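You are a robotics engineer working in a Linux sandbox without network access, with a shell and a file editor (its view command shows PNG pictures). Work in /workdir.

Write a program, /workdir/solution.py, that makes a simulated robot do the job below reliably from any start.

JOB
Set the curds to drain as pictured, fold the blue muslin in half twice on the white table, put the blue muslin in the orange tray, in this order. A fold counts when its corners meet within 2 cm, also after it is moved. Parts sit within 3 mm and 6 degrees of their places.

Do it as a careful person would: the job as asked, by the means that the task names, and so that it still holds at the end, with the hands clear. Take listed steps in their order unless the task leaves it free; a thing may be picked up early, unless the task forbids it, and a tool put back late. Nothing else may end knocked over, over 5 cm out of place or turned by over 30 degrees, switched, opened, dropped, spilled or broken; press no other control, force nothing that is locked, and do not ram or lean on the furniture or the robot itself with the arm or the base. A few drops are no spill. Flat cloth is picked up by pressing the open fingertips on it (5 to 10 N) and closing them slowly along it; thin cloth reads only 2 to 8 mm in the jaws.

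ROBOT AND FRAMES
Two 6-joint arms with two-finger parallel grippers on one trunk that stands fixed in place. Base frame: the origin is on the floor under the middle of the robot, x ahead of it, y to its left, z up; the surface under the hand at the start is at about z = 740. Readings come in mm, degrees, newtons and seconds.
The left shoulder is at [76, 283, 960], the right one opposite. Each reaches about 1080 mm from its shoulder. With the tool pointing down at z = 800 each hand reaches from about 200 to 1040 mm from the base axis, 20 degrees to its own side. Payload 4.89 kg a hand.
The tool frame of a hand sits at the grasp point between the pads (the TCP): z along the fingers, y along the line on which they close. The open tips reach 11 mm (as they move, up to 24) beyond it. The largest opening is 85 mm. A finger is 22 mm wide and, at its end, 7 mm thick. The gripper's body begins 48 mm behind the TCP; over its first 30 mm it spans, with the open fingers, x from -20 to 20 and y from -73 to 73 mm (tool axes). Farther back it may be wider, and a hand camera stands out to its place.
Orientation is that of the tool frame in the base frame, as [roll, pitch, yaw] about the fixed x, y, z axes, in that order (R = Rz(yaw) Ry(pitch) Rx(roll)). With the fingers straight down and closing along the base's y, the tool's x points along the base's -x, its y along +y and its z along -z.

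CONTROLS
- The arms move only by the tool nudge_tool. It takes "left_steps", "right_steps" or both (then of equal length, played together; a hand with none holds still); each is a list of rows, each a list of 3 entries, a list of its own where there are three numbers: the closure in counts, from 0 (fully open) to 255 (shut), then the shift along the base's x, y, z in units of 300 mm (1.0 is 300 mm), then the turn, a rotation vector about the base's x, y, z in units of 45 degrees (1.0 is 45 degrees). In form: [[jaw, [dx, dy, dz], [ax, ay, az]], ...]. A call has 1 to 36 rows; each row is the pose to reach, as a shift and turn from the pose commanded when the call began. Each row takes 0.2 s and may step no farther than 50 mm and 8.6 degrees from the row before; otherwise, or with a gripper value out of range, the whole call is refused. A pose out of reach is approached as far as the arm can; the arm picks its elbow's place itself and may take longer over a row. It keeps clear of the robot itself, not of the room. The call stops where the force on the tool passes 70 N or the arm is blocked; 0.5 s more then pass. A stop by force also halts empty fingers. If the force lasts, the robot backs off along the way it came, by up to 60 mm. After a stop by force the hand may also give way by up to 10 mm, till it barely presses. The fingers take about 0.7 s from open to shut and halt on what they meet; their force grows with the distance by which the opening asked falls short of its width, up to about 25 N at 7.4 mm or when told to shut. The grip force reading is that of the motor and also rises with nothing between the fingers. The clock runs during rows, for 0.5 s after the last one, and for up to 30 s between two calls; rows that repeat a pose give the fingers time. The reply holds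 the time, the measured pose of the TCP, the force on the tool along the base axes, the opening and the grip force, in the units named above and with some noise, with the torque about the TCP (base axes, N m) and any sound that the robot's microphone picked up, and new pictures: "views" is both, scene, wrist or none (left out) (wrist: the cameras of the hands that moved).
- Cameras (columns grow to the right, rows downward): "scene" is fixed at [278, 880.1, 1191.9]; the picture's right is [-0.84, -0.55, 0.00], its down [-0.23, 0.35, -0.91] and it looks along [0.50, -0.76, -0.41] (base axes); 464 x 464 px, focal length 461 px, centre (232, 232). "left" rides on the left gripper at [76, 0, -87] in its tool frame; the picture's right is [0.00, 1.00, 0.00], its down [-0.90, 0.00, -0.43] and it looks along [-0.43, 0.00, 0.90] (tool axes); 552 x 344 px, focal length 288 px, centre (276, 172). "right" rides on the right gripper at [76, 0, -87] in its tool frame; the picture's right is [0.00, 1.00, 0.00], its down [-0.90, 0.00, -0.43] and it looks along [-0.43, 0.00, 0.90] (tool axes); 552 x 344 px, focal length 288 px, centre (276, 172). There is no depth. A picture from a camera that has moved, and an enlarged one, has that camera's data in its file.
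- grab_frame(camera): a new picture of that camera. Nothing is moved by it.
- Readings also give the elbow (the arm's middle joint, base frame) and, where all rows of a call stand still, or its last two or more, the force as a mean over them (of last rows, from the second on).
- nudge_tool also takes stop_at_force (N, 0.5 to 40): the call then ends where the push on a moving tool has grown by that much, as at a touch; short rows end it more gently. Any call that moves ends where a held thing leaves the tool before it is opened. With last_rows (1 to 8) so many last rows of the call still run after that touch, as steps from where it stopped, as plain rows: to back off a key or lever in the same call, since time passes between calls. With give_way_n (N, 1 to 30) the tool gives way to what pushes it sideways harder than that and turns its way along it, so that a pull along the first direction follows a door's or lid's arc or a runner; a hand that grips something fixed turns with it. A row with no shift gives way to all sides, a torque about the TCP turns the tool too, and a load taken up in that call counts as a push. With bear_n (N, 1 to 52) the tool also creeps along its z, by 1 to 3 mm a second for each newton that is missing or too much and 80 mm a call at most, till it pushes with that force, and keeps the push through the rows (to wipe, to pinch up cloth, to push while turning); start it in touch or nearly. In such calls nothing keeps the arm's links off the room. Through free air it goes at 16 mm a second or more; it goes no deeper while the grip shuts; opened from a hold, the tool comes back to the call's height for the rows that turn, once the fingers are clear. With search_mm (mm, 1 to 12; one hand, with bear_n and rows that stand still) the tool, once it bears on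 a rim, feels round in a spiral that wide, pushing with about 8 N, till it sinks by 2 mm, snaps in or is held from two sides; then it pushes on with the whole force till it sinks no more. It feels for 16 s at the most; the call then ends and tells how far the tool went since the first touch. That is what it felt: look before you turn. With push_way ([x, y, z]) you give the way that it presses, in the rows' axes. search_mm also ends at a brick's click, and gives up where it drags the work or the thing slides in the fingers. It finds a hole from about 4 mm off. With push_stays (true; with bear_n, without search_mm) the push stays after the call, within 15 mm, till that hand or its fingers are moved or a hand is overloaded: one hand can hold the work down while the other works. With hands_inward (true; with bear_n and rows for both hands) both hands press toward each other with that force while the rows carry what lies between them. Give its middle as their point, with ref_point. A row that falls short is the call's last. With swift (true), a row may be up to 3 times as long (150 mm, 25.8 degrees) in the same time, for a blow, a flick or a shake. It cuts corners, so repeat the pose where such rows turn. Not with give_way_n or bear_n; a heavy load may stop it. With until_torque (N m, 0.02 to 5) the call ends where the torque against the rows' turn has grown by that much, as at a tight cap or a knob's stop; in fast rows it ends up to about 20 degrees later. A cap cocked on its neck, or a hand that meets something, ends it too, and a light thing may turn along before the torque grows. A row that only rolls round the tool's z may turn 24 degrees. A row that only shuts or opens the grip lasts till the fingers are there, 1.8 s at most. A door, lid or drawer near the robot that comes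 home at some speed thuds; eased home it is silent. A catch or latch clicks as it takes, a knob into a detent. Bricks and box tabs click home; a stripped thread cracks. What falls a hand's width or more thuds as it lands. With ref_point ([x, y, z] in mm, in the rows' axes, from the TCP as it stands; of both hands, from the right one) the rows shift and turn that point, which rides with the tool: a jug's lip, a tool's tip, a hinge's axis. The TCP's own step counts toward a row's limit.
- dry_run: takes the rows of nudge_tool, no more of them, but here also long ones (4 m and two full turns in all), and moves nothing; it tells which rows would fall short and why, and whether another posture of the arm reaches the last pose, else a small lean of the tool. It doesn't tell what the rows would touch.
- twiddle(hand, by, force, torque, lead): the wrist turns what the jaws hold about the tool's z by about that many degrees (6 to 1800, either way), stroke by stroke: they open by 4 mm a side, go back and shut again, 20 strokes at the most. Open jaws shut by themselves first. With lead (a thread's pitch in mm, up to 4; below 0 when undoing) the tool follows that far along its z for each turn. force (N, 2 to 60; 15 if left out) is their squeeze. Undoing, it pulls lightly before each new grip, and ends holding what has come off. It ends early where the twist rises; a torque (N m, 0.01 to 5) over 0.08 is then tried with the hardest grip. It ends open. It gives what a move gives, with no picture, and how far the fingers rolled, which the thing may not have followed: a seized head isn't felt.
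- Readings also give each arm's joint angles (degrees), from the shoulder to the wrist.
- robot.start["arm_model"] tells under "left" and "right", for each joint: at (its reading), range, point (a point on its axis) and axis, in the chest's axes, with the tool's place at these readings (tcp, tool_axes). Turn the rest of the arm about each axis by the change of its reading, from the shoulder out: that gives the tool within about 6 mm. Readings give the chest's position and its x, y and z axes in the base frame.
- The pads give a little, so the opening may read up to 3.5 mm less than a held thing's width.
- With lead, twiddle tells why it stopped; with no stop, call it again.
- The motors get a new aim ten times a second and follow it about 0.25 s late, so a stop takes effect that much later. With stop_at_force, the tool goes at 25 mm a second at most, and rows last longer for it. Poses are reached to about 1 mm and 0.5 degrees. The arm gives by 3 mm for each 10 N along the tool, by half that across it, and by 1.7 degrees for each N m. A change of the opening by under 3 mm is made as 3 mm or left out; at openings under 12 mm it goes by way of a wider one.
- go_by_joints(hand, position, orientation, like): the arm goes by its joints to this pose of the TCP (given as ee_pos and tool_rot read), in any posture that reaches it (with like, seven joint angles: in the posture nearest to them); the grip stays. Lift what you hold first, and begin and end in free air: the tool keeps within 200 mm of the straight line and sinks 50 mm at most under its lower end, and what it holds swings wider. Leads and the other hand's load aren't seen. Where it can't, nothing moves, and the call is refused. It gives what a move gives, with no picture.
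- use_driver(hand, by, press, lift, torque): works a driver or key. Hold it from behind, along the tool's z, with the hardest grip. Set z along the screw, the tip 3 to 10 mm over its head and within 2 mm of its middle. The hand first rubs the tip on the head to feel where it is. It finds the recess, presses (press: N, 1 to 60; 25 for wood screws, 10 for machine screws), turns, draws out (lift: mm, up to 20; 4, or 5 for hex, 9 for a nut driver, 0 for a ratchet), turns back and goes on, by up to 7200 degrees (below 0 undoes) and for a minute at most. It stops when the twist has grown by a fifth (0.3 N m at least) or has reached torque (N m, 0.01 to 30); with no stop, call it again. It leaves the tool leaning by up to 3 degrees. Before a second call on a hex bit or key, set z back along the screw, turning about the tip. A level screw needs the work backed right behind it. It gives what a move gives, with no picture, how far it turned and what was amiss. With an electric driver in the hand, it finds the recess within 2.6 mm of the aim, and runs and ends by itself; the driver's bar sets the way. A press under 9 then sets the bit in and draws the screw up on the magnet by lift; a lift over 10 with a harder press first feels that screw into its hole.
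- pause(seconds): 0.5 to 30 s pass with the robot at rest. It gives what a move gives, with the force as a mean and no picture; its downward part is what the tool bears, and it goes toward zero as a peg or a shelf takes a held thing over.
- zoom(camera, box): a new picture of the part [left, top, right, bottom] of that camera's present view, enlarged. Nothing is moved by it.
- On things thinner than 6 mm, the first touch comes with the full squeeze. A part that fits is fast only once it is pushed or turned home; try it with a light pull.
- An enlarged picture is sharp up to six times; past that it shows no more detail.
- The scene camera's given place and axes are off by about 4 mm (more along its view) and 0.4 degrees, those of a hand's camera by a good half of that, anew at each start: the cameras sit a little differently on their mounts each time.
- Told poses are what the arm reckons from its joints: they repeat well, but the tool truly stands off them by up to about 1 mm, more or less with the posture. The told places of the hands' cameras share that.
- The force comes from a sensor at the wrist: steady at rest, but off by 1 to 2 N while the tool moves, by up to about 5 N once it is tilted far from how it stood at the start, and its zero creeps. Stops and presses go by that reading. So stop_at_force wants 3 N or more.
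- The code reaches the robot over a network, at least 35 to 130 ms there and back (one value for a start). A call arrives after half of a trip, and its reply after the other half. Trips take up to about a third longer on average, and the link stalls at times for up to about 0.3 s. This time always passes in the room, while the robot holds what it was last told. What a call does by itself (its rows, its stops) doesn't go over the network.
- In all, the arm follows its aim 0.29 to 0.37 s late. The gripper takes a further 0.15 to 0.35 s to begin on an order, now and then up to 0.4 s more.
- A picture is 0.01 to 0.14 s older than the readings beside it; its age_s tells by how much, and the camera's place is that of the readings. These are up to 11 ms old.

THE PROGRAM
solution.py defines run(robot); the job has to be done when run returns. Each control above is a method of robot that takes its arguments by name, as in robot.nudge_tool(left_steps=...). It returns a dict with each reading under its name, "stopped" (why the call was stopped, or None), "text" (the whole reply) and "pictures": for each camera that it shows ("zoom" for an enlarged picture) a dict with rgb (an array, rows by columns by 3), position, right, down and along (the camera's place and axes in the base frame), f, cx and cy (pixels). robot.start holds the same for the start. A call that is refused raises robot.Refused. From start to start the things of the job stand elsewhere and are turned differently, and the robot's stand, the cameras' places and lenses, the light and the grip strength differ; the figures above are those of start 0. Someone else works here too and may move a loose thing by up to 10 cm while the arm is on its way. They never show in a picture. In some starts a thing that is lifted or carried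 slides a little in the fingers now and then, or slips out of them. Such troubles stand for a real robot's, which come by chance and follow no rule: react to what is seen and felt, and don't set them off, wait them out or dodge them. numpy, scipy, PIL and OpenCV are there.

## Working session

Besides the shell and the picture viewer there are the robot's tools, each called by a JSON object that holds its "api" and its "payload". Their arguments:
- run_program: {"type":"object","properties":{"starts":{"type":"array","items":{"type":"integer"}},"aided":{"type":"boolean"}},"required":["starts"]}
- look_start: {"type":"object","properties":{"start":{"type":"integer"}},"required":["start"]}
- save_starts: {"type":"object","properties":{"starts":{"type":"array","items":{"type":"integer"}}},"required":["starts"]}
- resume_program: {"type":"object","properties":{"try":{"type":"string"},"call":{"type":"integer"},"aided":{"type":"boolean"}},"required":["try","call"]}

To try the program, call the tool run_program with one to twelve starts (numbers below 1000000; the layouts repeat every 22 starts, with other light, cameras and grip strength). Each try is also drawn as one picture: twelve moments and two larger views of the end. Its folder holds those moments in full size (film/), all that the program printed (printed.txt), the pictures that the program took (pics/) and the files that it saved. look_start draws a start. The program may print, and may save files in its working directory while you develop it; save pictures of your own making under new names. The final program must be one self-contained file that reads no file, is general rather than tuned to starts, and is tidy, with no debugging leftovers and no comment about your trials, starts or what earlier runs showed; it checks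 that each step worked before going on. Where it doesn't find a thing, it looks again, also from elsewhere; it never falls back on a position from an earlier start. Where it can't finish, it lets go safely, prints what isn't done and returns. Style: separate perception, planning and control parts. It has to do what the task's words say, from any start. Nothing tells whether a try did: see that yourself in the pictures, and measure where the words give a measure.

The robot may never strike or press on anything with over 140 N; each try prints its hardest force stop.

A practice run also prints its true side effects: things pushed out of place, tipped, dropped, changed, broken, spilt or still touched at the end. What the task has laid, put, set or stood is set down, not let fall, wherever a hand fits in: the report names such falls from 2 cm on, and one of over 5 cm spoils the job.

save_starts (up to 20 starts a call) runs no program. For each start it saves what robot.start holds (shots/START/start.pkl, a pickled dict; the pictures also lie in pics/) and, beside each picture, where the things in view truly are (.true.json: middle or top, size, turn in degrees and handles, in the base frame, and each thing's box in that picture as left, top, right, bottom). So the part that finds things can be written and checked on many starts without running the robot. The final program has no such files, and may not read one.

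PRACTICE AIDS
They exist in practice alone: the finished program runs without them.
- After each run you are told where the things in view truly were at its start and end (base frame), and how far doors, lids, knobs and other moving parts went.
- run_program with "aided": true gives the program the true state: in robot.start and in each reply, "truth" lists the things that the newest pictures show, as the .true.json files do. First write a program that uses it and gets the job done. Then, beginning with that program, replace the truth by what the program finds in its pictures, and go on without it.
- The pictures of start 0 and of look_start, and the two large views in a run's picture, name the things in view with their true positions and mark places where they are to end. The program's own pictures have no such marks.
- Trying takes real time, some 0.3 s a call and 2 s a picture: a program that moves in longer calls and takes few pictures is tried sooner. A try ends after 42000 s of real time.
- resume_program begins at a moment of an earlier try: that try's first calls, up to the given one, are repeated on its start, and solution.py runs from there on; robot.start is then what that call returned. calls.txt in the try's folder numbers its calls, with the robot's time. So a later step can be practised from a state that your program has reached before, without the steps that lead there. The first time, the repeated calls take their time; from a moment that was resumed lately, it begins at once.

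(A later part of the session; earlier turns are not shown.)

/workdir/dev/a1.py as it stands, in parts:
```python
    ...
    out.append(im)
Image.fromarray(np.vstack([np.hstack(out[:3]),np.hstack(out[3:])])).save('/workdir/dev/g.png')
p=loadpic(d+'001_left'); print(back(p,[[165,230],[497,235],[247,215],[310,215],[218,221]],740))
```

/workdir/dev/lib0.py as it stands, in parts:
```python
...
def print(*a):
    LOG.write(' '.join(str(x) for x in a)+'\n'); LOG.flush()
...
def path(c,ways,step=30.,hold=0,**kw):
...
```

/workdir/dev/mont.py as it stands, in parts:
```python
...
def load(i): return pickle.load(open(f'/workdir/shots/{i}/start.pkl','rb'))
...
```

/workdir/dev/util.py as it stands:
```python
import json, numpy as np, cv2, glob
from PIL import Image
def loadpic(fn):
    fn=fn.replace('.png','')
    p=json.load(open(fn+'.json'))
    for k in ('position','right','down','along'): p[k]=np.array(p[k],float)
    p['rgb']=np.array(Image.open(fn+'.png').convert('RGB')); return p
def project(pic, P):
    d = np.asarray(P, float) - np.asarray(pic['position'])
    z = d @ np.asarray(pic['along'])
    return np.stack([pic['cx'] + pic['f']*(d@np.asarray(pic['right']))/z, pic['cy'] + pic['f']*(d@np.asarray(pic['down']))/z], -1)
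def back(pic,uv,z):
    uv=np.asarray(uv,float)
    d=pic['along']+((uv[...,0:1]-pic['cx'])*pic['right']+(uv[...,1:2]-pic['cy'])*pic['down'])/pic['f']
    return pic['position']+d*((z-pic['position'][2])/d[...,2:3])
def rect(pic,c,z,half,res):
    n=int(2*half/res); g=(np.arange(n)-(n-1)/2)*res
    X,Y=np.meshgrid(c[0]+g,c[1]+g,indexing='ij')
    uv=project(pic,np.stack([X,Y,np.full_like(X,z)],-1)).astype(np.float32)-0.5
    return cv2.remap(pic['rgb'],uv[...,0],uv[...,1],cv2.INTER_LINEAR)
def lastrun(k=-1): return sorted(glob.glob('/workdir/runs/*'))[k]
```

{"api": "run_program", "payload": {"starts": [0,1,2,3,4,5,6,7,8,9,10,11], "aided": true}}

```text
start 0: the program ran to its end; ended at 41 s after 33 calls; force stops 0; side effects: none; picture: runs/017_start0/film.png
truly, at the start (base frame, mm): green curd mould middle [851.0, 190.0, 770.0], turned -96.0 degrees; stemmed follower middle [787.0, 323.0, 770.0], turned -85.0 degrees; ring weight middle [772.0, 421.0, 750.0], turned -90.0 degrees; yellow curd mould middle [937.0, 199.0, 770.0], turned -91.0 degrees; stemmed follower middle [772.0, 215.0, 770.0], turned -78.0 degrees; ring weight middle [865.0, 404.0, 750.0], turned -60.0 degrees; red curd mould middle [652.0, 107.0, 770.0], turned -90.0 degrees; stemmed follower middle [888.0, 331.0, 770.0], turned -89.0 degrees; ring weight middle [954.0, 401.0, 750.0], turned -82.0 degrees; pressing bar middle [679.0, 297.0, 746.0], turned -73.0 degrees; blue muslin middle [836.0, -121.0, 740.0], its own corners [[681.0, 38.0, 741.0], [678.0, -265.0, 741.0], [982.0, -273.0, 741.0], [984.0, 29.0, 742.0]], 100% lying open; white table top [950.0, -70.0, 740.0], turned -90.0 degrees; cloth tray top [800.0, -436.0, 744.0], turned -72.0 degrees;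 orange tray middle [800.0, -436.0, 755.0], turned -72.0 degrees
truly, at the end (base frame, mm): green curd mould middle [851.0, 190.0, 770.0], turned -96.0 degrees; stemmed follower middle [787.0, 323.0, 770.0], turned -85.0 degrees; ring weight middle [772.0, 421.0, 750.0], turned -90.0 degrees; yellow curd mould middle [937.0, 199.0, 770.0], turned -91.0 degrees; stemmed follower middle [772.0, 215.0, 770.0], turned -78.0 degrees; ring weight middle [865.0, 404.0, 750.0], turned -60.0 degrees; red curd mould middle [652.0, 107.0, 770.0], turned -90.0 degrees; stemmed follower middle [888.0, 331.0, 770.0], turned -89.0 degrees; ring weight middle [954.0, 401.0, 750.0], turned -82.0 degrees; pressing bar middle [679.0, 297.0, 746.0], turned -73.0 degrees; blue muslin middle [836.0, -121.0, 740.0], its own corners [[681.0, 38.0, 741.0], [678.0, -265.0, 741.0], [982.0, -273.0, 741.0], [984.0, 29.0, 742.0]], 100% lying open; white table top [950.0, -70.0, 740.0], turned -90.0 degrees; cloth tray top [800.0, -436.0, 744.0], turned -72.0 degrees; orange tray middle [800.0, -436.0, 755.0], turned -72.0 degrees

start 1: the program ran to its end; ended at 44 s after 33 calls; force stops 0; side effects: none; picture: runs/017_start1/film.png
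truly, at the start (base frame, mm): green curd mould middle [849.0, 198.0, 770.0], turned -85.0 degrees; stemmed follower middle [720.0, 286.0, 770.0], turned -89.0 degrees; ring weight middle [759.0, 383.0, 750.0], turned -80.0 degrees; yellow curd mould middle [942.0, 202.0, 770.0], turned -111.0 degrees; stemmed follower middle [790.0, 273.0, 770.0], turned -89.0 degrees; ring weight middle [845.0, 362.0, 750.0], turned -90.0 degrees; red curd mould middle [758.0, 185.0, 770.0], turned -64.0 degrees; stemmed follower middle [916.0, 291.0, 770.0], turned -80.0 degrees; ring weight middle [954.0, 367.0, 750.0], turned -109.0 degrees; pressing bar middle [657.0, 266.0, 746.0], turned -92.0 degrees; blue muslin middle [836.0, -121.0, 740.0], its own corners [[681.0, 38.0, 741.0], [678.0, -265.0, 741.0], [982.0, -273.0, 741.0], [984.0, 29.0, 742.0]], 100% lying open; white table top [950.0, -70.0, 740.0], turned -90.0 degrees; cloth tray top [919.0, -432.0, 744.0], turned -94.0 degrees
truly, at the end (base frame, mm): green curd mould middle [849.0, 198.0, 770.0], turned -85.0 degrees; stemmed follower middle [720.0, 286.0, 770.0], turned -89.0 degrees; ring weight middle [759.0, 383.0, 750.0], turned -80.0 degrees; yellow curd mould middle [942.0, 202.0, 770.0], turned -111.0 degrees; stemmed follower middle [790.0, 273.0, 770.0], turned -89.0 degrees; ring weight middle [845.0, 362.0, 750.0], turned -90.0 degrees; red curd mould middle [758.0, 185.0, 770.0], turned -64.0 degrees; stemmed follower middle [916.0, 291.0, 770.0], turned -80.0 degrees; ring weight middle [954.0, 367.0, 750.0], turned -109.0 degrees; pressing bar middle [657.0, 266.0, 746.0], turned -92.0 degrees; blue muslin middle [836.0, -121.0, 740.0], its own corners [[681.0, 38.0, 741.0], [678.0, -265.0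, 741.0], [982.0, -273.0, 741.0], [984.0, 29.0, 742.0]], 100% lying open; white table top [950.0, -70.0, 740.0], turned -90.0 degrees; cloth tray top [919.0, -432.0, 744.0], turned -94.0 degrees; orange tray middle [919.0, -432.0, 755.0], turned -94.0 degrees

start 2: the program ran to its end; ended at 43 s after 33 calls; force stops 0; side effects: none; picture: runs/017_start2/film.png
truly, at the start (base frame, mm): green curd mould middle [851.0, 185.0, 770.0], turned -101.0 degrees; stemmed follower middle [767.0, 240.0, 770.0], turned -111.0 degrees; ring weight middle [766.0, 361.0, 750.0], turned -80.0 degrees; yellow curd mould middle [939.0, 213.0, 770.0], turned -82.0 degrees; stemmed follower middle [842.0, 299.0, 770.0], turned -86.0 degrees; ring weight middle [844.0, 393.0, 750.0], turned -66.0 degrees; red curd mould middle [676.0, 99.0, 770.0], turned -75.0 degrees; stemmed follower middle [952.0, 295.0, 770.0], turned -97.0 degrees; ring weight middle [936.0, 370.0, 750.0], turned -78.0 degrees; pressing bar middle [689.0, 309.0, 746.0], turned -84.0 degrees; blue muslin middle [836.0, -121.0, 740.0], its own corners [[681.0, 38.0, 741.0], [678.0, -265.0, 741.0], [982.0, -273.0, 741.0], [984.0, 29.0, 742.0]], 100% lying open; white table top [950.0, -70.0, 740.0], turned -90.0 degrees; cloth tray top [947.0, -468.0, 744.0], turned -124.0 degrees
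truly, at the end (base frame, mm): green curd mould middle [851.0, 185.0, 770.0], turned -101.0 degrees; stemmed follower middle [767.0, 240.0, 770.0], turned -111.0 degrees; ring weight middle [766.0, 361.0, 750.0], turned -80.0 degrees; yellow curd mould middle [939.0, 213.0, 770.0], turned -82.0 degrees; stemmed follower middle [842.0, 299.0, 770.0], turned -86.0 degrees; ring weight middle [844.0, 393.0, 750.0], turned -66.0 degrees; red curd mould middle [676.0, 99.0, 770.0], turned -75.0 degrees; stemmed follower middle [952.0, 295.0, 770.0], turned -97.0 degrees; ring weight middle [936.0, 370.0, 750.0], turned -78.0 degrees; pressing bar middle [689.0, 309.0, 746.0], turned -84.0 degrees; blue muslin middle [836.0, -121.0, 740.0], its own corners [[681.0, 38.0, 741.0], [678.0, -265.0, 741.0], [982.0, -273.0, 741.0], [984.0, 29.0, 742.0]], 100% lying open; white table top [950.0, -70.0, 740.0], turned -90.0 degrees; cloth tray top [947.0, -468.0, 744.0], turned -124.0 degrees; orange tray middle [947.0, -468.0, 755.0], turned -124.0 degrees

start 3: the program ran to its end; ended at 45 s after 33 calls; force stops 0; side effects: none; picture: runs/017_start3/film.png
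truly, at the start (base frame, mm): green curd mould middle [847.0, 181.0, 770.0], turned -78.0 degrees; stemmed follower middle [749.0, 284.0, 770.0], turned -84.0 degrees; ring weight middle [766.0, 387.0, 750.0], turned -63.0 degrees; yellow curd mould middle [938.0, 202.0, 770.0], turned -104.0 degrees; stemmed follower middle [874.0, 311.0, 770.0], turned -86.0 degrees; ring weight middle [855.0, 408.0, 750.0], turned -119.0 degrees; red curd mould middle [752.0, 192.0, 770.0], turned -90.0 degrees; stemmed follower middle [1021.0, 283.0, 770.0], turned -80.0 degrees; ring weight middle [956.0, 383.0, 750.0], turned -77.0 degrees; pressing bar middle [682.0, 245.0, 746.0], turned -85.0 degrees; blue muslin middle [836.0, -121.0, 740.0], its own corners [[681.0, 38.0, 741.0], [678.0, -265.0, 741.0], [982.0, -273.0, 741.0], [984.0, 29.0, 742.0]], 100% lying open; white table top [950.0, -70.0, 740.0], turned -90.0 degrees; cloth tray top [867.0, -447.0, 744.0], turned -114.0 degrees; old wedge middle [717.0, 764.0, 752.0], turned 10.0 degrees; mustard portion middle [600.0, 765.0, 752.0], turned -90.0 degrees
truly, at the end (base frame, mm): green curd mould middle [847.0, 181.0, 770.0], turned -78.0 degrees; stemmed follower middle [749.0, 284.0, 770.0], turned -84.0 degrees; ring weight middle [766.0, 387.0, 750.0], turned -63.0 degrees; yellow curd mould middle [938.0, 202.0, 770.0], turned -104.0 degrees; stemmed follower middle [874.0, 311.0, 770.0], turned -86.0 degrees; ring weight middle [855.0, 408.0, 750.0], turned -119.0 degrees; red curd mould middle [752.0, 192.0, 770.0], turned -90.0 degrees; stemmed follower middle [1021.0, 283.0, 770.0], turned -80.0 degrees; ring weight middle [956.0, 383.0, 750.0], turned -77.0 degrees; pressing bar middle [682.0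, 245.0, 746.0], turned -85.0 degrees; blue muslin middle [836.0, -121.0, 740.0], its own corners [[681.0, 38.0, 741.0], [678.0, -265.0, 741.0], [982.0, -273.0, 741.0], [984.0, 29.0, 742.0]], 100% lying open; white table top [950.0, -70.0, 740.0], turned -90.0 degrees; cloth tray top [867.0, -447.0, 744.0], turned -114.0 degrees; orange tray middle [867.0, -447.0, 755.0], turned -114.0 degrees

start 4: the program ran to its end; ended at 44 s after 33 calls; force stops 0; side effects: none; picture: runs/017_start4/film.png
truly, at the start (base frame, mm): green curd mould middle [850.0, 182.0, 770.0], turned -93.0 degrees; stemmed follower middle [752.0, 331.0, 770.0], turned -62.0 degrees; ring weight middle [841.0, 433.0, 750.0], turned -109.0 degrees; yellow curd mould middle [941.0, 187.0, 770.0], turned -105.0 degrees; stemmed follower middle [855.0, 262.0, 770.0], turned -91.0 degrees; ring weight middle [864.0, 361.0, 750.0], turned -74.0 degrees; red curd mould middle [765.0, 194.0, 770.0], turned -88.0 degrees; stemmed follower middle [945.0, 280.0, 770.0], turned -70.0 degrees; ring weight middle [970.0, 400.0, 750.0], turned -108.0 degrees; pressing bar middle [661.0, 228.0, 746.0], turned -76.0 degrees; blue muslin middle [836.0, -121.0, 740.0], its own corners [[681.0, 38.0, 741.0], [678.0, -265.0, 741.0], [982.0, -273.0, 741.0], [984.0, 30.0, 742.0]], 100% lying open; white table top [950.0, -70.0, 740.0], turned -90.0 degrees; cloth tray top [872.0, -462.0, 744.0], turned -65.0 degrees
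truly, at the end (base frame, mm): green curd mould middle [850.0, 182.0, 770.0], turned -93.0 degrees; stemmed follower middle [752.0, 331.0, 770.0], turned -62.0 degrees; ring weight middle [841.0, 433.0, 750.0], turned -109.0 degrees; yellow curd mould middle [941.0, 187.0, 770.0], turned -105.0 degrees; stemmed follower middle [855.0, 262.0, 770.0], turned -91.0 degrees; ring weight middle [864.0, 361.0, 750.0], turned -74.0 degrees; red curd mould middle [765.0, 194.0, 770.0], turned -88.0 degrees; stemmed follower middle [945.0, 280.0, 770.0], turned -70.0 degrees; ring weight middle [970.0, 400.0, 750.0], turned -108.0 degrees; pressing bar middle [661.0, 228.0, 746.0], turned -76.0 degrees; blue muslin middle [836.0, -121.0, 740.0], its own corners [[681.0, 38.0, 741.0], [678.0, -265.0, 741.0], [982.0, -273.0, 741.0], [984.0, 30.0, 742.0]], 100% lying open; white table top [950.0, -70.0, 740.0], turned -90.0 degrees; cloth tray top [872.0, -462.0, 744.0], turned -65.0 degrees; orange tray middle [872.0, -462.0, 755.0], turned -65.0 degrees

start 5: the program ran to its end; ended at 43 s after 33 calls; force stops 0; side effects: none; picture: runs/017_start5/film.png
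truly, at the start (base frame, mm): green curd mould middle [851.0, 174.0, 770.0], turned -85.0 degrees; stemmed follower middle [766.0, 305.0, 770.0], turned -88.0 degrees; ring weight middle [817.0, 431.0, 750.0], turned -87.0 degrees; yellow curd mould middle [956.0, 181.0, 770.0], turned -68.0 degrees; stemmed follower middle [853.0, 277.0, 770.0], turned -88.0 degrees; ring weight middle [877.0, 357.0, 750.0], turned -95.0 degrees; red curd mould middle [756.0, 189.0, 770.0], turned -116.0 degrees; stemmed follower middle [937.0, 280.0, 770.0], turned -80.0 degrees; ring weight middle [957.0, 356.0, 750.0], turned -86.0 degrees; pressing bar middle [651.0, 303.0, 746.0], turned -95.0 degrees; blue muslin middle [836.0, -121.0, 740.0], its own corners [[681.0, 38.0, 741.0], [678.0, -265.0, 741.0], [982.0, -273.0, 741.0], [984.0, 29.0, 742.0]], 100% lying open; white table top [950.0, -70.0, 740.0], turned -90.0 degrees; cloth tray top [883.0, -441.0, 744.0], turned -122.0 degrees; orange tray middle [883.0, -441.0, 755.0], turned -122.0 degrees
truly, at the end (base frame, mm): green curd mould middle [851.0, 174.0, 770.0], turned -85.0 degrees; stemmed follower middle [766.0, 305.0, 770.0], turned -88.0 degrees; ring weight middle [817.0, 431.0, 750.0], turned -87.0 degrees; yellow curd mould middle [956.0, 181.0, 770.0], turned -68.0 degrees; stemmed follower middle [853.0, 277.0, 770.0], turned -88.0 degrees; ring weight middle [877.0, 357.0, 750.0], turned -95.0 degrees; red curd mould middle [756.0, 189.0, 770.0], turned -116.0 degrees; stemmed follower middle [937.0, 280.0, 770.0], turned -80.0 degrees; ring weight middle [957.0, 356.0, 750.0], turned -86.0 degrees; pressing bar middle [651.0, 303.0, 746.0], turned -95.0 degrees; blue muslin middle [836.0,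 -121.0, 740.0], its own corners [[681.0, 38.0, 741.0], [678.0, -265.0, 741.0], [982.0, -273.0, 741.0], [984.0, 29.0, 742.0]], 100% lying open; white table top [950.0, -70.0, 740.0], turned -90.0 degrees; cloth tray top [883.0, -441.0, 744.0], turned -122.0 degrees; orange tray middle [883.0, -441.0, 755.0], turned -122.0 degrees

start 6: the program ran to its end; ended at 44 s after 33 calls; force stops 0; side effects: none; picture: runs/017_start6/film.png
truly, at the start (base frame, mm): green curd mould middle [840.0, 195.0, 770.0], turned -87.0 degrees; stemmed follower middle [778.0, 302.0, 770.0], turned -106.0 degrees; ring weight middle [783.0, 402.0, 750.0], turned -92.0 degrees; yellow curd mould middle [949.0, 184.0, 770.0], turned -100.0 degrees; stemmed follower middle [878.0, 339.0, 770.0], turned -91.0 degrees; ring weight middle [867.0, 416.0, 750.0], turned -71.0 degrees; red curd mould middle [761.0, 195.0, 770.0], turned -80.0 degrees; stemmed follower middle [938.0, 259.0, 770.0], turned -90.0 degrees; ring weight middle [962.0, 377.0, 750.0], turned -114.0 degrees; pressing bar middle [661.0, 225.0, 746.0], turned -87.0 degrees; blue muslin middle [836.0, -121.0, 740.0], its own corners [[681.0, 38.0, 741.0], [678.0, -265.0, 741.0], [982.0, -273.0, 741.0], [984.0, 29.0, 742.0]], 100% lying open; white table top [950.0, -70.0, 740.0], turned -90.0 degrees; cloth tray top [820.0, -440.0, 744.0], turned -105.0 degrees; mustard portion middle [600.0, 765.0, 752.0], turned -90.0 degrees
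truly, at the end (base frame, mm): green curd mould middle [840.0, 195.0, 770.0], turned -87.0 degrees; stemmed follower middle [778.0, 302.0, 770.0], turned -106.0 degrees; ring weight middle [783.0, 402.0, 750.0], turned -92.0 degrees; yellow curd mould middle [949.0, 184.0, 770.0], turned -100.0 degrees; stemmed follower middle [878.0, 339.0, 770.0], turned -91.0 degrees; ring weight middle [867.0, 416.0, 750.0], turned -71.0 degrees; red curd mould middle [761.0, 195.0, 770.0], turned -80.0 degrees; stemmed follower middle [938.0, 259.0, 770.0], turned -90.0 degrees; ring weight middle [962.0, 377.0, 750.0], turned -114.0 degrees; pressing bar middle [661.0, 225.0, 746.0], turned -87.0 degrees; blue muslin middle [836.0, -121.0, 740.0], its own corners [[681.0, 38.0, 741.0], [678.0, -265.0, 741.0], [982.0, -273.0, 741.0], [984.0, 29.0, 742.0]], 100% lying open; white table top [950.0, -70.0, 740.0], turned -90.0 degrees; cloth tray top [820.0, -440.0, 744.0], turned -105.0 degrees; orange tray middle [820.0, -440.0, 755.0], turned -105.0 degrees

start 7: the program ran to its end; ended at 44 s after 33 calls; force stops 0; side effects: none; picture: runs/017_start7/film.png
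truly, at the start (base frame, mm): green curd mould middle [847.0, 216.0, 770.0], turned -88.0 degrees; stemmed follower middle [755.0, 280.0, 770.0], turned -100.0 degrees; ring weight middle [864.0, 441.0, 750.0], turned -77.0 degrees; yellow curd mould middle [936.0, 212.0, 770.0], turned -105.0 degrees; stemmed follower middle [857.0, 341.0, 770.0], turned -81.0 degrees; ring weight middle [756.0, 361.0, 750.0], turned -81.0 degrees; red curd mould middle [660.0, 95.0, 770.0], turned -75.0 degrees; stemmed follower middle [1011.0, 325.0, 770.0], turned -99.0 degrees; ring weight middle [921.0, 378.0, 750.0], turned -90.0 degrees; pressing bar middle [686.0, 258.0, 746.0], turned -93.0 degrees; blue muslin middle [836.0, -121.0, 740.0], its own corners [[681.0, 38.0, 741.0], [678.0, -265.0, 741.0], [982.0, -273.0, 741.0], [984.0, 29.0, 742.0]], 100% lying open; white table top [950.0, -70.0, 740.0], turned -90.0 degrees; cloth tray top [937.0, -432.0, 744.0], turned -76.0 degrees
truly, at the end (base frame, mm): green curd mould middle [847.0, 216.0, 770.0], turned -88.0 degrees; stemmed follower middle [755.0, 280.0, 770.0], turned -100.0 degrees; ring weight middle [864.0, 441.0, 750.0], turned -77.0 degrees; yellow curd mould middle [936.0, 212.0, 770.0], turned -105.0 degrees; stemmed follower middle [857.0, 341.0, 770.0], turned -81.0 degrees; ring weight middle [756.0, 361.0, 750.0], turned -81.0 degrees; red curd mould middle [660.0, 95.0, 770.0], turned -75.0 degrees; stemmed follower middle [1011.0, 325.0, 770.0], turned -99.0 degrees; ring weight middle [921.0, 378.0, 750.0], turned -90.0 degrees; pressing bar middle [686.0, 258.0, 746.0], turned -93.0 degrees; blue muslin middle [836.0, -121.0, 740.0], its own corners [[681.0, 38.0, 741.0], [678.0, -265.0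, 741.0], [982.0, -273.0, 741.0], [984.0, 29.0, 742.0]], 100% lying open; white table top [950.0, -70.0, 740.0], turned -90.0 degrees; cloth tray top [937.0, -432.0, 744.0], turned -76.0 degrees; orange tray middle [937.0, -432.0, 755.0], turned -76.0 degrees

start 8: the program ran to its end; ended at 43 s after 33 calls; force stops 0; side effects: none; picture: runs/017_start8/film.png
truly, at the start (base frame, mm): green curd mould middle [840.0, 215.0, 770.0], turned -90.0 degrees; stemmed follower middle [771.0, 309.0, 770.0], turned -79.0 degrees; ring weight middle [791.0, 405.0, 750.0], turned -107.0 degrees; yellow curd mould middle [938.0, 185.0, 770.0], turned -110.0 degrees; stemmed follower middle [854.0, 304.0, 770.0], turned -89.0 degrees; ring weight middle [855.0, 388.0, 750.0], turned -91.0 degrees; red curd mould middle [752.0, 208.0, 770.0], turned -106.0 degrees; stemmed follower middle [962.0, 296.0, 770.0], turned -91.0 degrees; ring weight middle [929.0, 385.0, 750.0], turned -115.0 degrees; pressing bar middle [666.0, 274.0, 746.0], turned -93.0 degrees; blue muslin middle [836.0, -121.0, 740.0], its own corners [[681.0, 38.0, 741.0], [678.0, -265.0, 741.0], [982.0, -273.0, 741.0], [984.0, 29.0, 742.0]], 100% lying open; white table top [950.0, -70.0, 740.0], turned -90.0 degrees; cloth tray top [786.0, -426.0, 744.0], turned -103.0 degrees; old wedge middle [717.0, 764.0, 752.0], turned 10.0 degrees
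truly, at the end (base frame, mm): green curd mould middle [840.0, 215.0, 770.0], turned -90.0 degrees; stemmed follower middle [771.0, 309.0, 770.0], turned -79.0 degrees; ring weight middle [791.0, 405.0, 750.0], turned -107.0 degrees; yellow curd mould middle [938.0, 185.0, 770.0], turned -110.0 degrees; stemmed follower middle [854.0, 304.0, 770.0], turned -89.0 degrees; ring weight middle [855.0, 388.0, 750.0], turned -91.0 degrees; red curd mould middle [752.0, 208.0, 770.0], turned -106.0 degrees; stemmed follower middle [962.0, 296.0, 770.0], turned -91.0 degrees; ring weight middle [929.0, 385.0, 750.0], turned -115.0 degrees; pressing bar middle [666.0, 274.0, 746.0], turned -93.0 degrees; blue muslin middle [836.0, -121.0, 740.0], its own corners [[681.0, 38.0, 741.0], [678.0, -265.0, 741.0], [982.0, -273.0, 741.0], [984.0, 29.0, 742.0]], 100% lying open; white table top [950.0, -70.0, 740.0], turned -90.0 degrees; cloth tray top [786.0, -426.0, 744.0], turned -103.0 degrees; orange tray middle [786.0, -426.0, 755.0], turned -103.0 degrees

start 9: the program ran to its end; ended at 46 s after 33 calls; force stops 0; side effects: none; picture: runs/017_start9/film.png
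truly, at the start (base frame, mm): green curd mould middle [847.0, 211.0, 770.0], turned -101.0 degrees; stemmed follower middle [758.0, 229.0, 770.0], turned -94.0 degrees; ring weight middle [883.0, 439.0, 750.0], turned -85.0 degrees; yellow curd mould middle [959.0, 184.0, 770.0], turned -78.0 degrees; stemmed follower middle [819.0, 326.0, 770.0], turned -100.0 degrees; ring weight middle [807.0, 405.0, 750.0], turned -82.0 degrees; red curd mould middle [663.0, 91.0, 770.0], turned -89.0 degrees; stemmed follower middle [960.0, 285.0, 770.0], turned -85.0 degrees; ring weight middle [920.0, 363.0, 750.0], turned -70.0 degrees; pressing bar middle [657.0, 274.0, 746.0], turned -100.0 degrees; blue muslin middle [836.0, -121.0, 740.0], its own corners [[681.0, 38.0, 741.0], [678.0, -265.0, 741.0], [982.0, -273.0, 741.0], [984.0, 29.0, 742.0]], 100% lying open; white table top [950.0, -70.0, 740.0], turned -90.0 degrees; cloth tray top [873.0, -448.0, 744.0], turned -76.0 degrees; mustard portion middle [600.0, 765.0, 752.0], turned -90.0 degrees
truly, at the end (base frame, mm): green curd mould middle [847.0, 211.0, 770.0], turned -101.0 degrees; stemmed follower middle [758.0, 229.0, 770.0], turned -94.0 degrees; ring weight middle [883.0, 439.0, 750.0], turned -85.0 degrees; yellow curd mould middle [959.0, 184.0, 770.0], turned -78.0 degrees; stemmed follower middle [819.0, 326.0, 770.0], turned -100.0 degrees; ring weight middle [807.0, 405.0, 750.0], turned -82.0 degrees; red curd mould middle [663.0, 91.0, 770.0], turned -89.0 degrees; stemmed follower middle [960.0, 285.0, 770.0], turned -85.0 degrees; ring weight middle [920.0, 363.0, 750.0], turned -70.0 degrees; pressing bar middle [657.0, 274.0, 746.0], turned -100.0 degrees; blue muslin middle [836.0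, -121.0, 740.0], its own corners [[681.0, 38.0, 741.0], [678.0, -265.0, 741.0], [982.0, -273.0, 741.0], [984.0, 29.0, 742.0]], 100% lying open; white table top [950.0, -70.0, 740.0], turned -90.0 degrees; cloth tray top [873.0, -448.0, 744.0], turned -76.0 degrees; orange tray middle [873.0, -448.0, 755.0], turned -76.0 degrees

start 10: the program ran to its end; ended at 42 s after 33 calls; force stops 0; side effects: none; picture: runs/017_start10/film.png
truly, at the start (base frame, mm): green curd mould middle [854.0, 186.0, 770.0], turned -90.0 degrees; stemmed follower middle [781.0, 291.0, 770.0], turned -109.0 degrees; ring weight middle [848.0, 442.0, 750.0], turned -80.0 degrees; yellow curd mould middle [950.0, 187.0, 770.0], turned -105.0 degrees; stemmed follower middle [861.0, 289.0, 770.0], turned -99.0 degrees; ring weight middle [783.0, 366.0, 750.0], turned -81.0 degrees; red curd mould middle [755.0, 205.0, 770.0], turned -89.0 degrees; stemmed follower middle [955.0, 281.0, 770.0], turned -83.0 degrees; ring weight middle [957.0, 375.0, 750.0], turned -82.0 degrees; pressing bar middle [634.0, 242.0, 746.0], turned -91.0 degrees; blue muslin middle [836.0, -121.0, 740.0], its own corners [[681.0, 38.0, 741.0], [678.0, -265.0, 741.0], [982.0, -273.0, 741.0], [984.0, 29.0, 742.0]], 100% lying open; white table top [950.0, -70.0, 740.0], turned -90.0 degrees; cloth tray top [800.0, -442.0, 744.0], turned -120.0 degrees
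truly, at the end (base frame, mm): green curd mould middle [854.0, 186.0, 770.0], turned -90.0 degrees; stemmed follower middle [781.0, 291.0, 770.0], turned -109.0 degrees; ring weight middle [848.0, 442.0, 750.0], turned -80.0 degrees; yellow curd mould middle [950.0, 187.0, 770.0], turned -105.0 degrees; stemmed follower middle [861.0, 289.0, 770.0], turned -99.0 degrees; ring weight middle [783.0, 366.0, 750.0], turned -81.0 degrees; red curd mould middle [755.0, 205.0, 770.0], turned -89.0 degrees; stemmed follower middle [955.0, 281.0, 770.0], turned -83.0 degrees; ring weight middle [957.0, 375.0, 750.0], turned -82.0 degrees; pressing bar middle [634.0, 242.0, 746.0], turned -91.0 degrees; blue muslin middle [836.0, -121.0, 740.0], its own corners [[681.0, 38.0, 741.0], [678.0, -265.0, 741.0], [982.0, -273.0, 741.0], [984.0, 29.0, 742.0]], 100% lying open; white table top [950.0, -70.0, 740.0], turned -90.0 degrees; cloth tray top [800.0, -442.0, 744.0], turned -120.0 degrees; orange tray middle [800.0, -442.0, 755.0], turned -120.0 degrees

start 11: the program ran to its end; ended at 45 s after 33 calls; force stops 0; side effects: none; picture: runs/017_start11/film.png
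truly, at the start (base frame, mm): green curd mould middle [847.0, 177.0, 770.0], turned -102.0 degrees; stemmed follower middle [771.0, 298.0, 770.0], turned -83.0 degrees; ring weight middle [823.0, 436.0, 750.0], turned -67.0 degrees; yellow curd mould middle [931.0, 188.0, 770.0], turned -95.0 degrees; stemmed follower middle [854.0, 266.0, 770.0], turned -86.0 degrees; ring weight middle [760.0, 368.0, 750.0], turned -81.0 degrees; red curd mould middle [752.0, 218.0, 770.0], turned -98.0 degrees; stemmed follower middle [957.0, 306.0, 770.0], turned -71.0 degrees; ring weight middle [950.0, 411.0, 750.0], turned -82.0 degrees; pressing bar middle [665.0, 287.0, 746.0], turned -103.0 degrees; blue muslin middle [836.0, -121.0, 740.0], its own corners [[681.0, 38.0, 741.0], [678.0, -265.0, 741.0], [982.0, -273.0, 741.0], [984.0, 29.0, 742.0]], 100% lying open; white table top [950.0, -70.0, 740.0], turned -90.0 degrees; cloth tray top [846.0, -437.0, 744.0], turned -125.0 degrees
truly, at the end (base frame, mm): green curd mould middle [847.0, 177.0, 770.0], turned -102.0 degrees; stemmed follower middle [771.0, 298.0, 770.0], turned -83.0 degrees; ring weight middle [823.0, 436.0, 750.0], turned -67.0 degrees; yellow curd mould middle [931.0, 188.0, 770.0], turned -95.0 degrees; stemmed follower middle [854.0, 266.0, 770.0], turned -86.0 degrees; ring weight middle [760.0, 368.0, 750.0], turned -81.0 degrees; red curd mould middle [752.0, 218.0, 770.0], turned -98.0 degrees; stemmed follower middle [957.0, 306.0, 770.0], turned -71.0 degrees; ring weight middle [950.0, 411.0, 750.0], turned -82.0 degrees; pressing bar middle [665.0, 287.0, 746.0], turned -103.0 degrees; blue muslin middle [836.0, -121.0, 740.0], its own corners [[681.0, 38.0, 741.0], [678.0, -265.0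, 741.0], [982.0, -273.0, 741.0], [984.0, 29.0, 742.0]], 100% lying open; white table top [950.0, -70.0, 740.0], turned -90.0 degrees; cloth tray top [846.0, -437.0, 744.0], turned -125.0 degrees; orange tray middle [846.0, -437.0, 755.0], turned -125.0 degrees
```

```bash
cd /workdir; cat >> dev/util.py <<'EOF'
import pickle
def rec(run,s):
    R=pickle.load(open('/workdir/runs/%s_start%d/rec.pkl'%(run,s),'rb'))
    for r in R:
        for k in ('position','right','down','along'): r['pic'][k]=np.array(r['pic'][k],float)
    return R
def sheet(ims,cols,out='/workdir/dev/g.png',sc=1.0,labels=None):
    ims=[cv2.resize(np.ascontiguousarray(i),None,fx=sc,fy=sc,interpolation=cv2.INTER_AREA) if sc!=1 else np.ascontiguousarray(i).copy() for i in ims]
    h=max(i.shape[0] for i in ims); w=max(i.shape[1] for i in ims)
    W=np.zeros((h*((len(ims)+cols-1)//cols),w*cols,3),np.uint8)
    for n,i in enumerate(ims):
        if labels: cv2.putText(i,str(labels[n]),(3,12),cv2.FONT_HERSHEY_SIMPLEX,0.42,(255,0,255),1)
        W[h*(n//cols):h*(n//cols)+i.shape[0],w*(n%cols):w*(n%cols)+i.shape[1]]=i
    Image.fromarray(W).save(out)
EOF
cat > dev/a2.py <<'EOF'
import sys; sys.path.insert(0,'/workdir/dev')
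from util import *
ims=[[r for r in rec('017',s) if r['tag']=='S1'][0]['pic']['rgb'] for s in range(12)]
sheet(ims,3,sc=0.85,labels=range(12))
ims=[[r for r in rec('017',s) if r['tag']=='Z ring weight'][0]['pic']['rgb'] for s in range(12)]
sheet(ims,4,'/workdir/dev/m1.png',sc=0.55,labels=range(12))
print([round(rec('017',s)[0]['pic']['f'],1) for s in range(12)])
EOF
python3 dev/a2.py
```

```text
[287.5, 287.5, 287.5, 287.5, 287.5, 287.5, 287.5, 287.5, 287.5, 287.5, 287.5, 287.5]
```

View /workdir/dev/g.png

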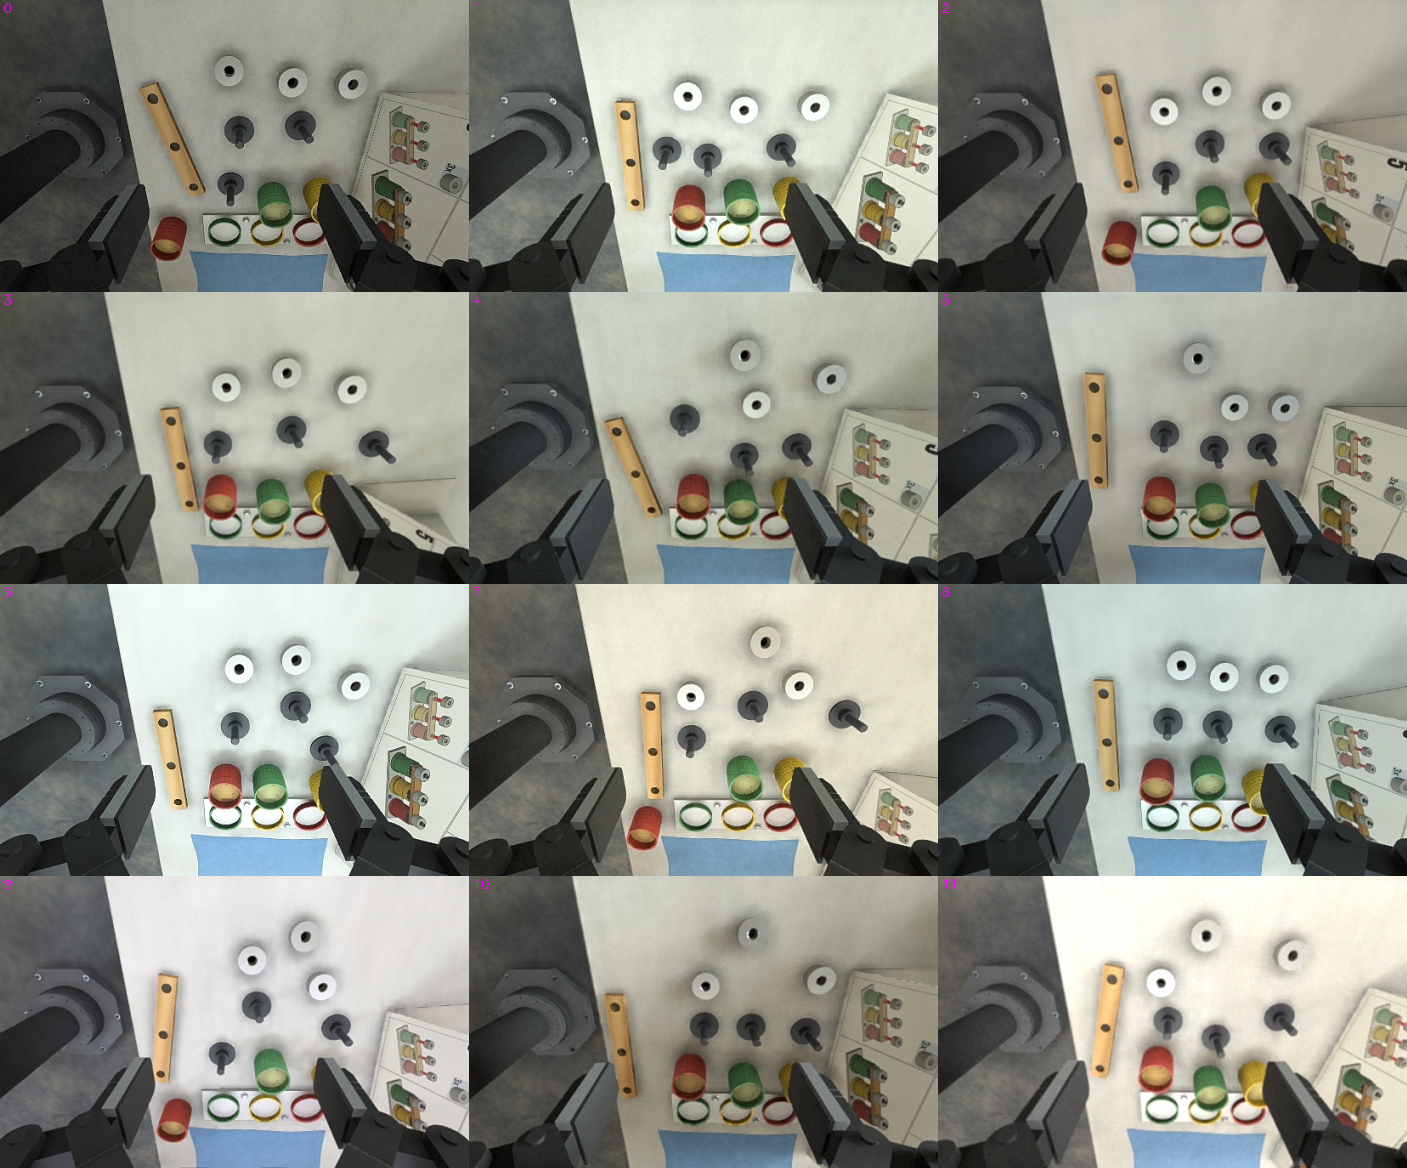

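View /workdir/dev/m1.png

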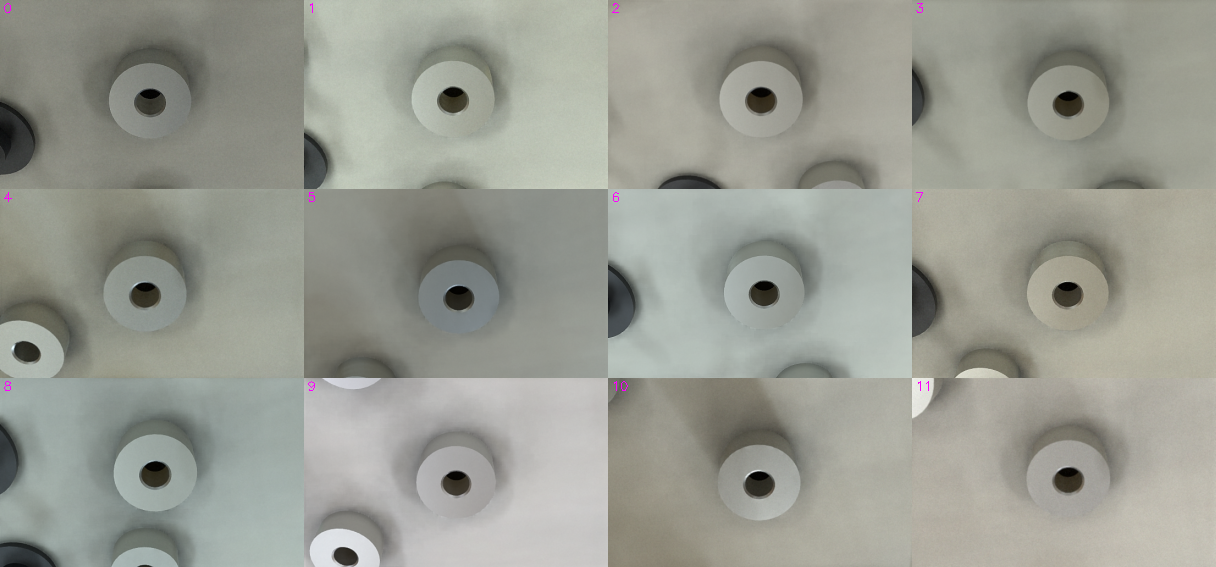

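```bash
cd /workdir; cat > dev/a3.py <<'EOF'
import sys; sys.path.insert(0,'/workdir/dev')
from util import *
from collections import defaultdict
S=defaultdict(list)
th=np.linspace(0,2*np.pi,24,endpoint=False); U=np.stack([np.cos(th),np.sin(th),0*th],1)
def samp(p,P):
    uv=project(p,P); ok=(uv[:,0]>1)&(uv[:,0]<550)&(uv[:,1]>1)&(uv[:,1]<195)
    uv=uv[ok].astype(int); return p['rgb'][uv[:,1],uv[:,0]].astype(float)
for s in range(12):
    R=rec('017',s); T=R[0]['truth']
    for r in R:
        if not (r['tag'][0] in 'SHR'): continue
        p=r['pic']; im=p['rgb'][:200].reshape(-1,3).astype(float)
        g=im[(im.max(1)-im.min(1)<0.22*im.max(1))]; w=np.median(g[g.sum(1)>=np.percentile(g.sum(1),50)],0)
        S['white'].append(w[None]/w.max()*w.max()/255)
        for t in r['truth']:
            if 'centre' not in t: continue
            c=np.array(t['centre']); n=t['name']
            if 'mould' in n:
                d=p['position']-c; d[2]=0; d/=np.linalg.norm(d)
                S[n[:3]+' top'].append(samp(p,c+U*27.5+[0,0,30])/w); S[n[:3]+' side'].append(samp(p,c+d*29+np.outer([-20,-10,0,10,20],[0,0,1]))/w)
                S['curd'].append(samp(p,c+U*8+[0,0,15])/w)
            if 'follower' in n: S['fol'].append(samp(p,c+U*19-[0,0,25])/w); S['folout'].append(samp(p,c+U*30-[0,0,30])/w)
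            if 'weight' in n: S['wtop'].append(samp(p,c+U*15+[0,0,10])/w); S['whole'].append(samp(p,c+U*3+[0,0,9])/w)
            if 'bar' in n:
                a=np.radians(t['yaw']); u=np.array([np.cos(a),np.sin(a),0]); S['bar'].append(samp(p,c+np.outer([-60,-40,-25,25,40,60],u)+[0,0,6])/w); S['barhole'].append(samp(p,c+U*3+[0,0,6])/w)
            if 'muslin' in n: S['muslin'].append(samp(p,c+U*100)/w)
            if 'orange' in n: S['tray'].append(samp(p,c+U*80-[0,0,11])/w)
for k,v in S.items():
    a=np.vstack(v).astype(np.float32); h=cv2.cvtColor(a[None],cv2.COLOR_RGB2HSV)[0]; h[:,0]=(h[:,0]+60)%360-60
    q=np.percentile(h,[3,20,50,80,97],axis=0)
    print('%-9s'%k,len(a),'H',q[:,0].round(0),'S',q[:,1].round(2),'V',q[:,2].round(2))
EOF
python3 dev/a3.py
```

```text
white     156 H [ 26.  47.  60. 107. 152.] S [0.01 0.05 0.07 0.1  0.14] V [0.57 0.69 0.77 0.87 0.95]
gre top   1356 H [ 64.  99. 121. 129. 157.] S [0.03 0.2  0.28 0.34 0.43] V [0.4  0.58 0.74 0.84 0.96]
gre side  427 H [ 97. 113. 120. 125. 129.] S [0.14 0.3  0.35 0.38 0.46] V [0.26 0.37 0.45 0.55 0.74]
curd      3647 H [34. 36. 46. 62. 66.] S [0.24 0.26 0.4  0.48 0.52] V [0.72 0.86 0.93 0.99 1.05]
fol       5993 H [192. 213. 221. 228. 246.] S [0.04 0.08 0.11 0.13 0.16] V [0.23 0.31 0.35 0.41 0.48]
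folout    6022 H [-10.  50. 193. 222. 261.] S [0.   0.01 0.02 0.04 0.1 ] V [0.28 0.75 0.86 0.93 1.01]
wtop      3588 H [-10.  92. 218. 231. 263.] S [0.   0.01 0.03 0.06 0.09] V [0.8  0.9  0.99 1.11 1.2 ]
whole     3572 H [  0.  38.  48.  80. 222.] S [0.01 0.07 0.15 0.26 1.  ] V [0.01 0.17 0.23 0.3  0.72]
yel top   909 H [41. 45. 46. 48. 74.] S [0.01 0.38 0.57 0.67 0.81] V [0.61 0.81 0.99 1.14 1.24]
yel side  265 H [44. 46. 47. 48. 51.] S [0.32 0.64 0.7  0.74 0.87] V [0.4  0.51 0.64 0.76 0.85]
red top   1447 H [ -7.   3.   6.  18. 126.] S [0.02 0.31 0.51 0.59 0.74] V [0.47 0.69 0.83 0.94 1.04]
red side  376 H [ 3.  5.  6.  7. 12.] S [0.06 0.54 0.61 0.65 0.7 ] V [0.41 0.53 0.62 0.7  0.87]
bar       352 H [32. 33. 34. 35. 36.] S [0.38 0.4  0.42 0.44 0.47] V [0.92 1.02 1.06 1.1  1.17]
barhole   1468 H [-25.  26.  34. 196. 270.] S [0.01 0.02 0.06 0.37 0.61] V [0.28 0.34 0.37 0.41 0.47]
muslin    839 H [209. 210. 211. 212. 213.] S [0.4  0.43 0.46 0.47 0.49] V [0.71 0.81 0.88 0.94 1.01]
tray      295 H [25. 26. 27. 28. 29.] S [0.62 0.67 0.69 0.72 0.78] V [0.83 1.   1.07 1.15 1.25]
```

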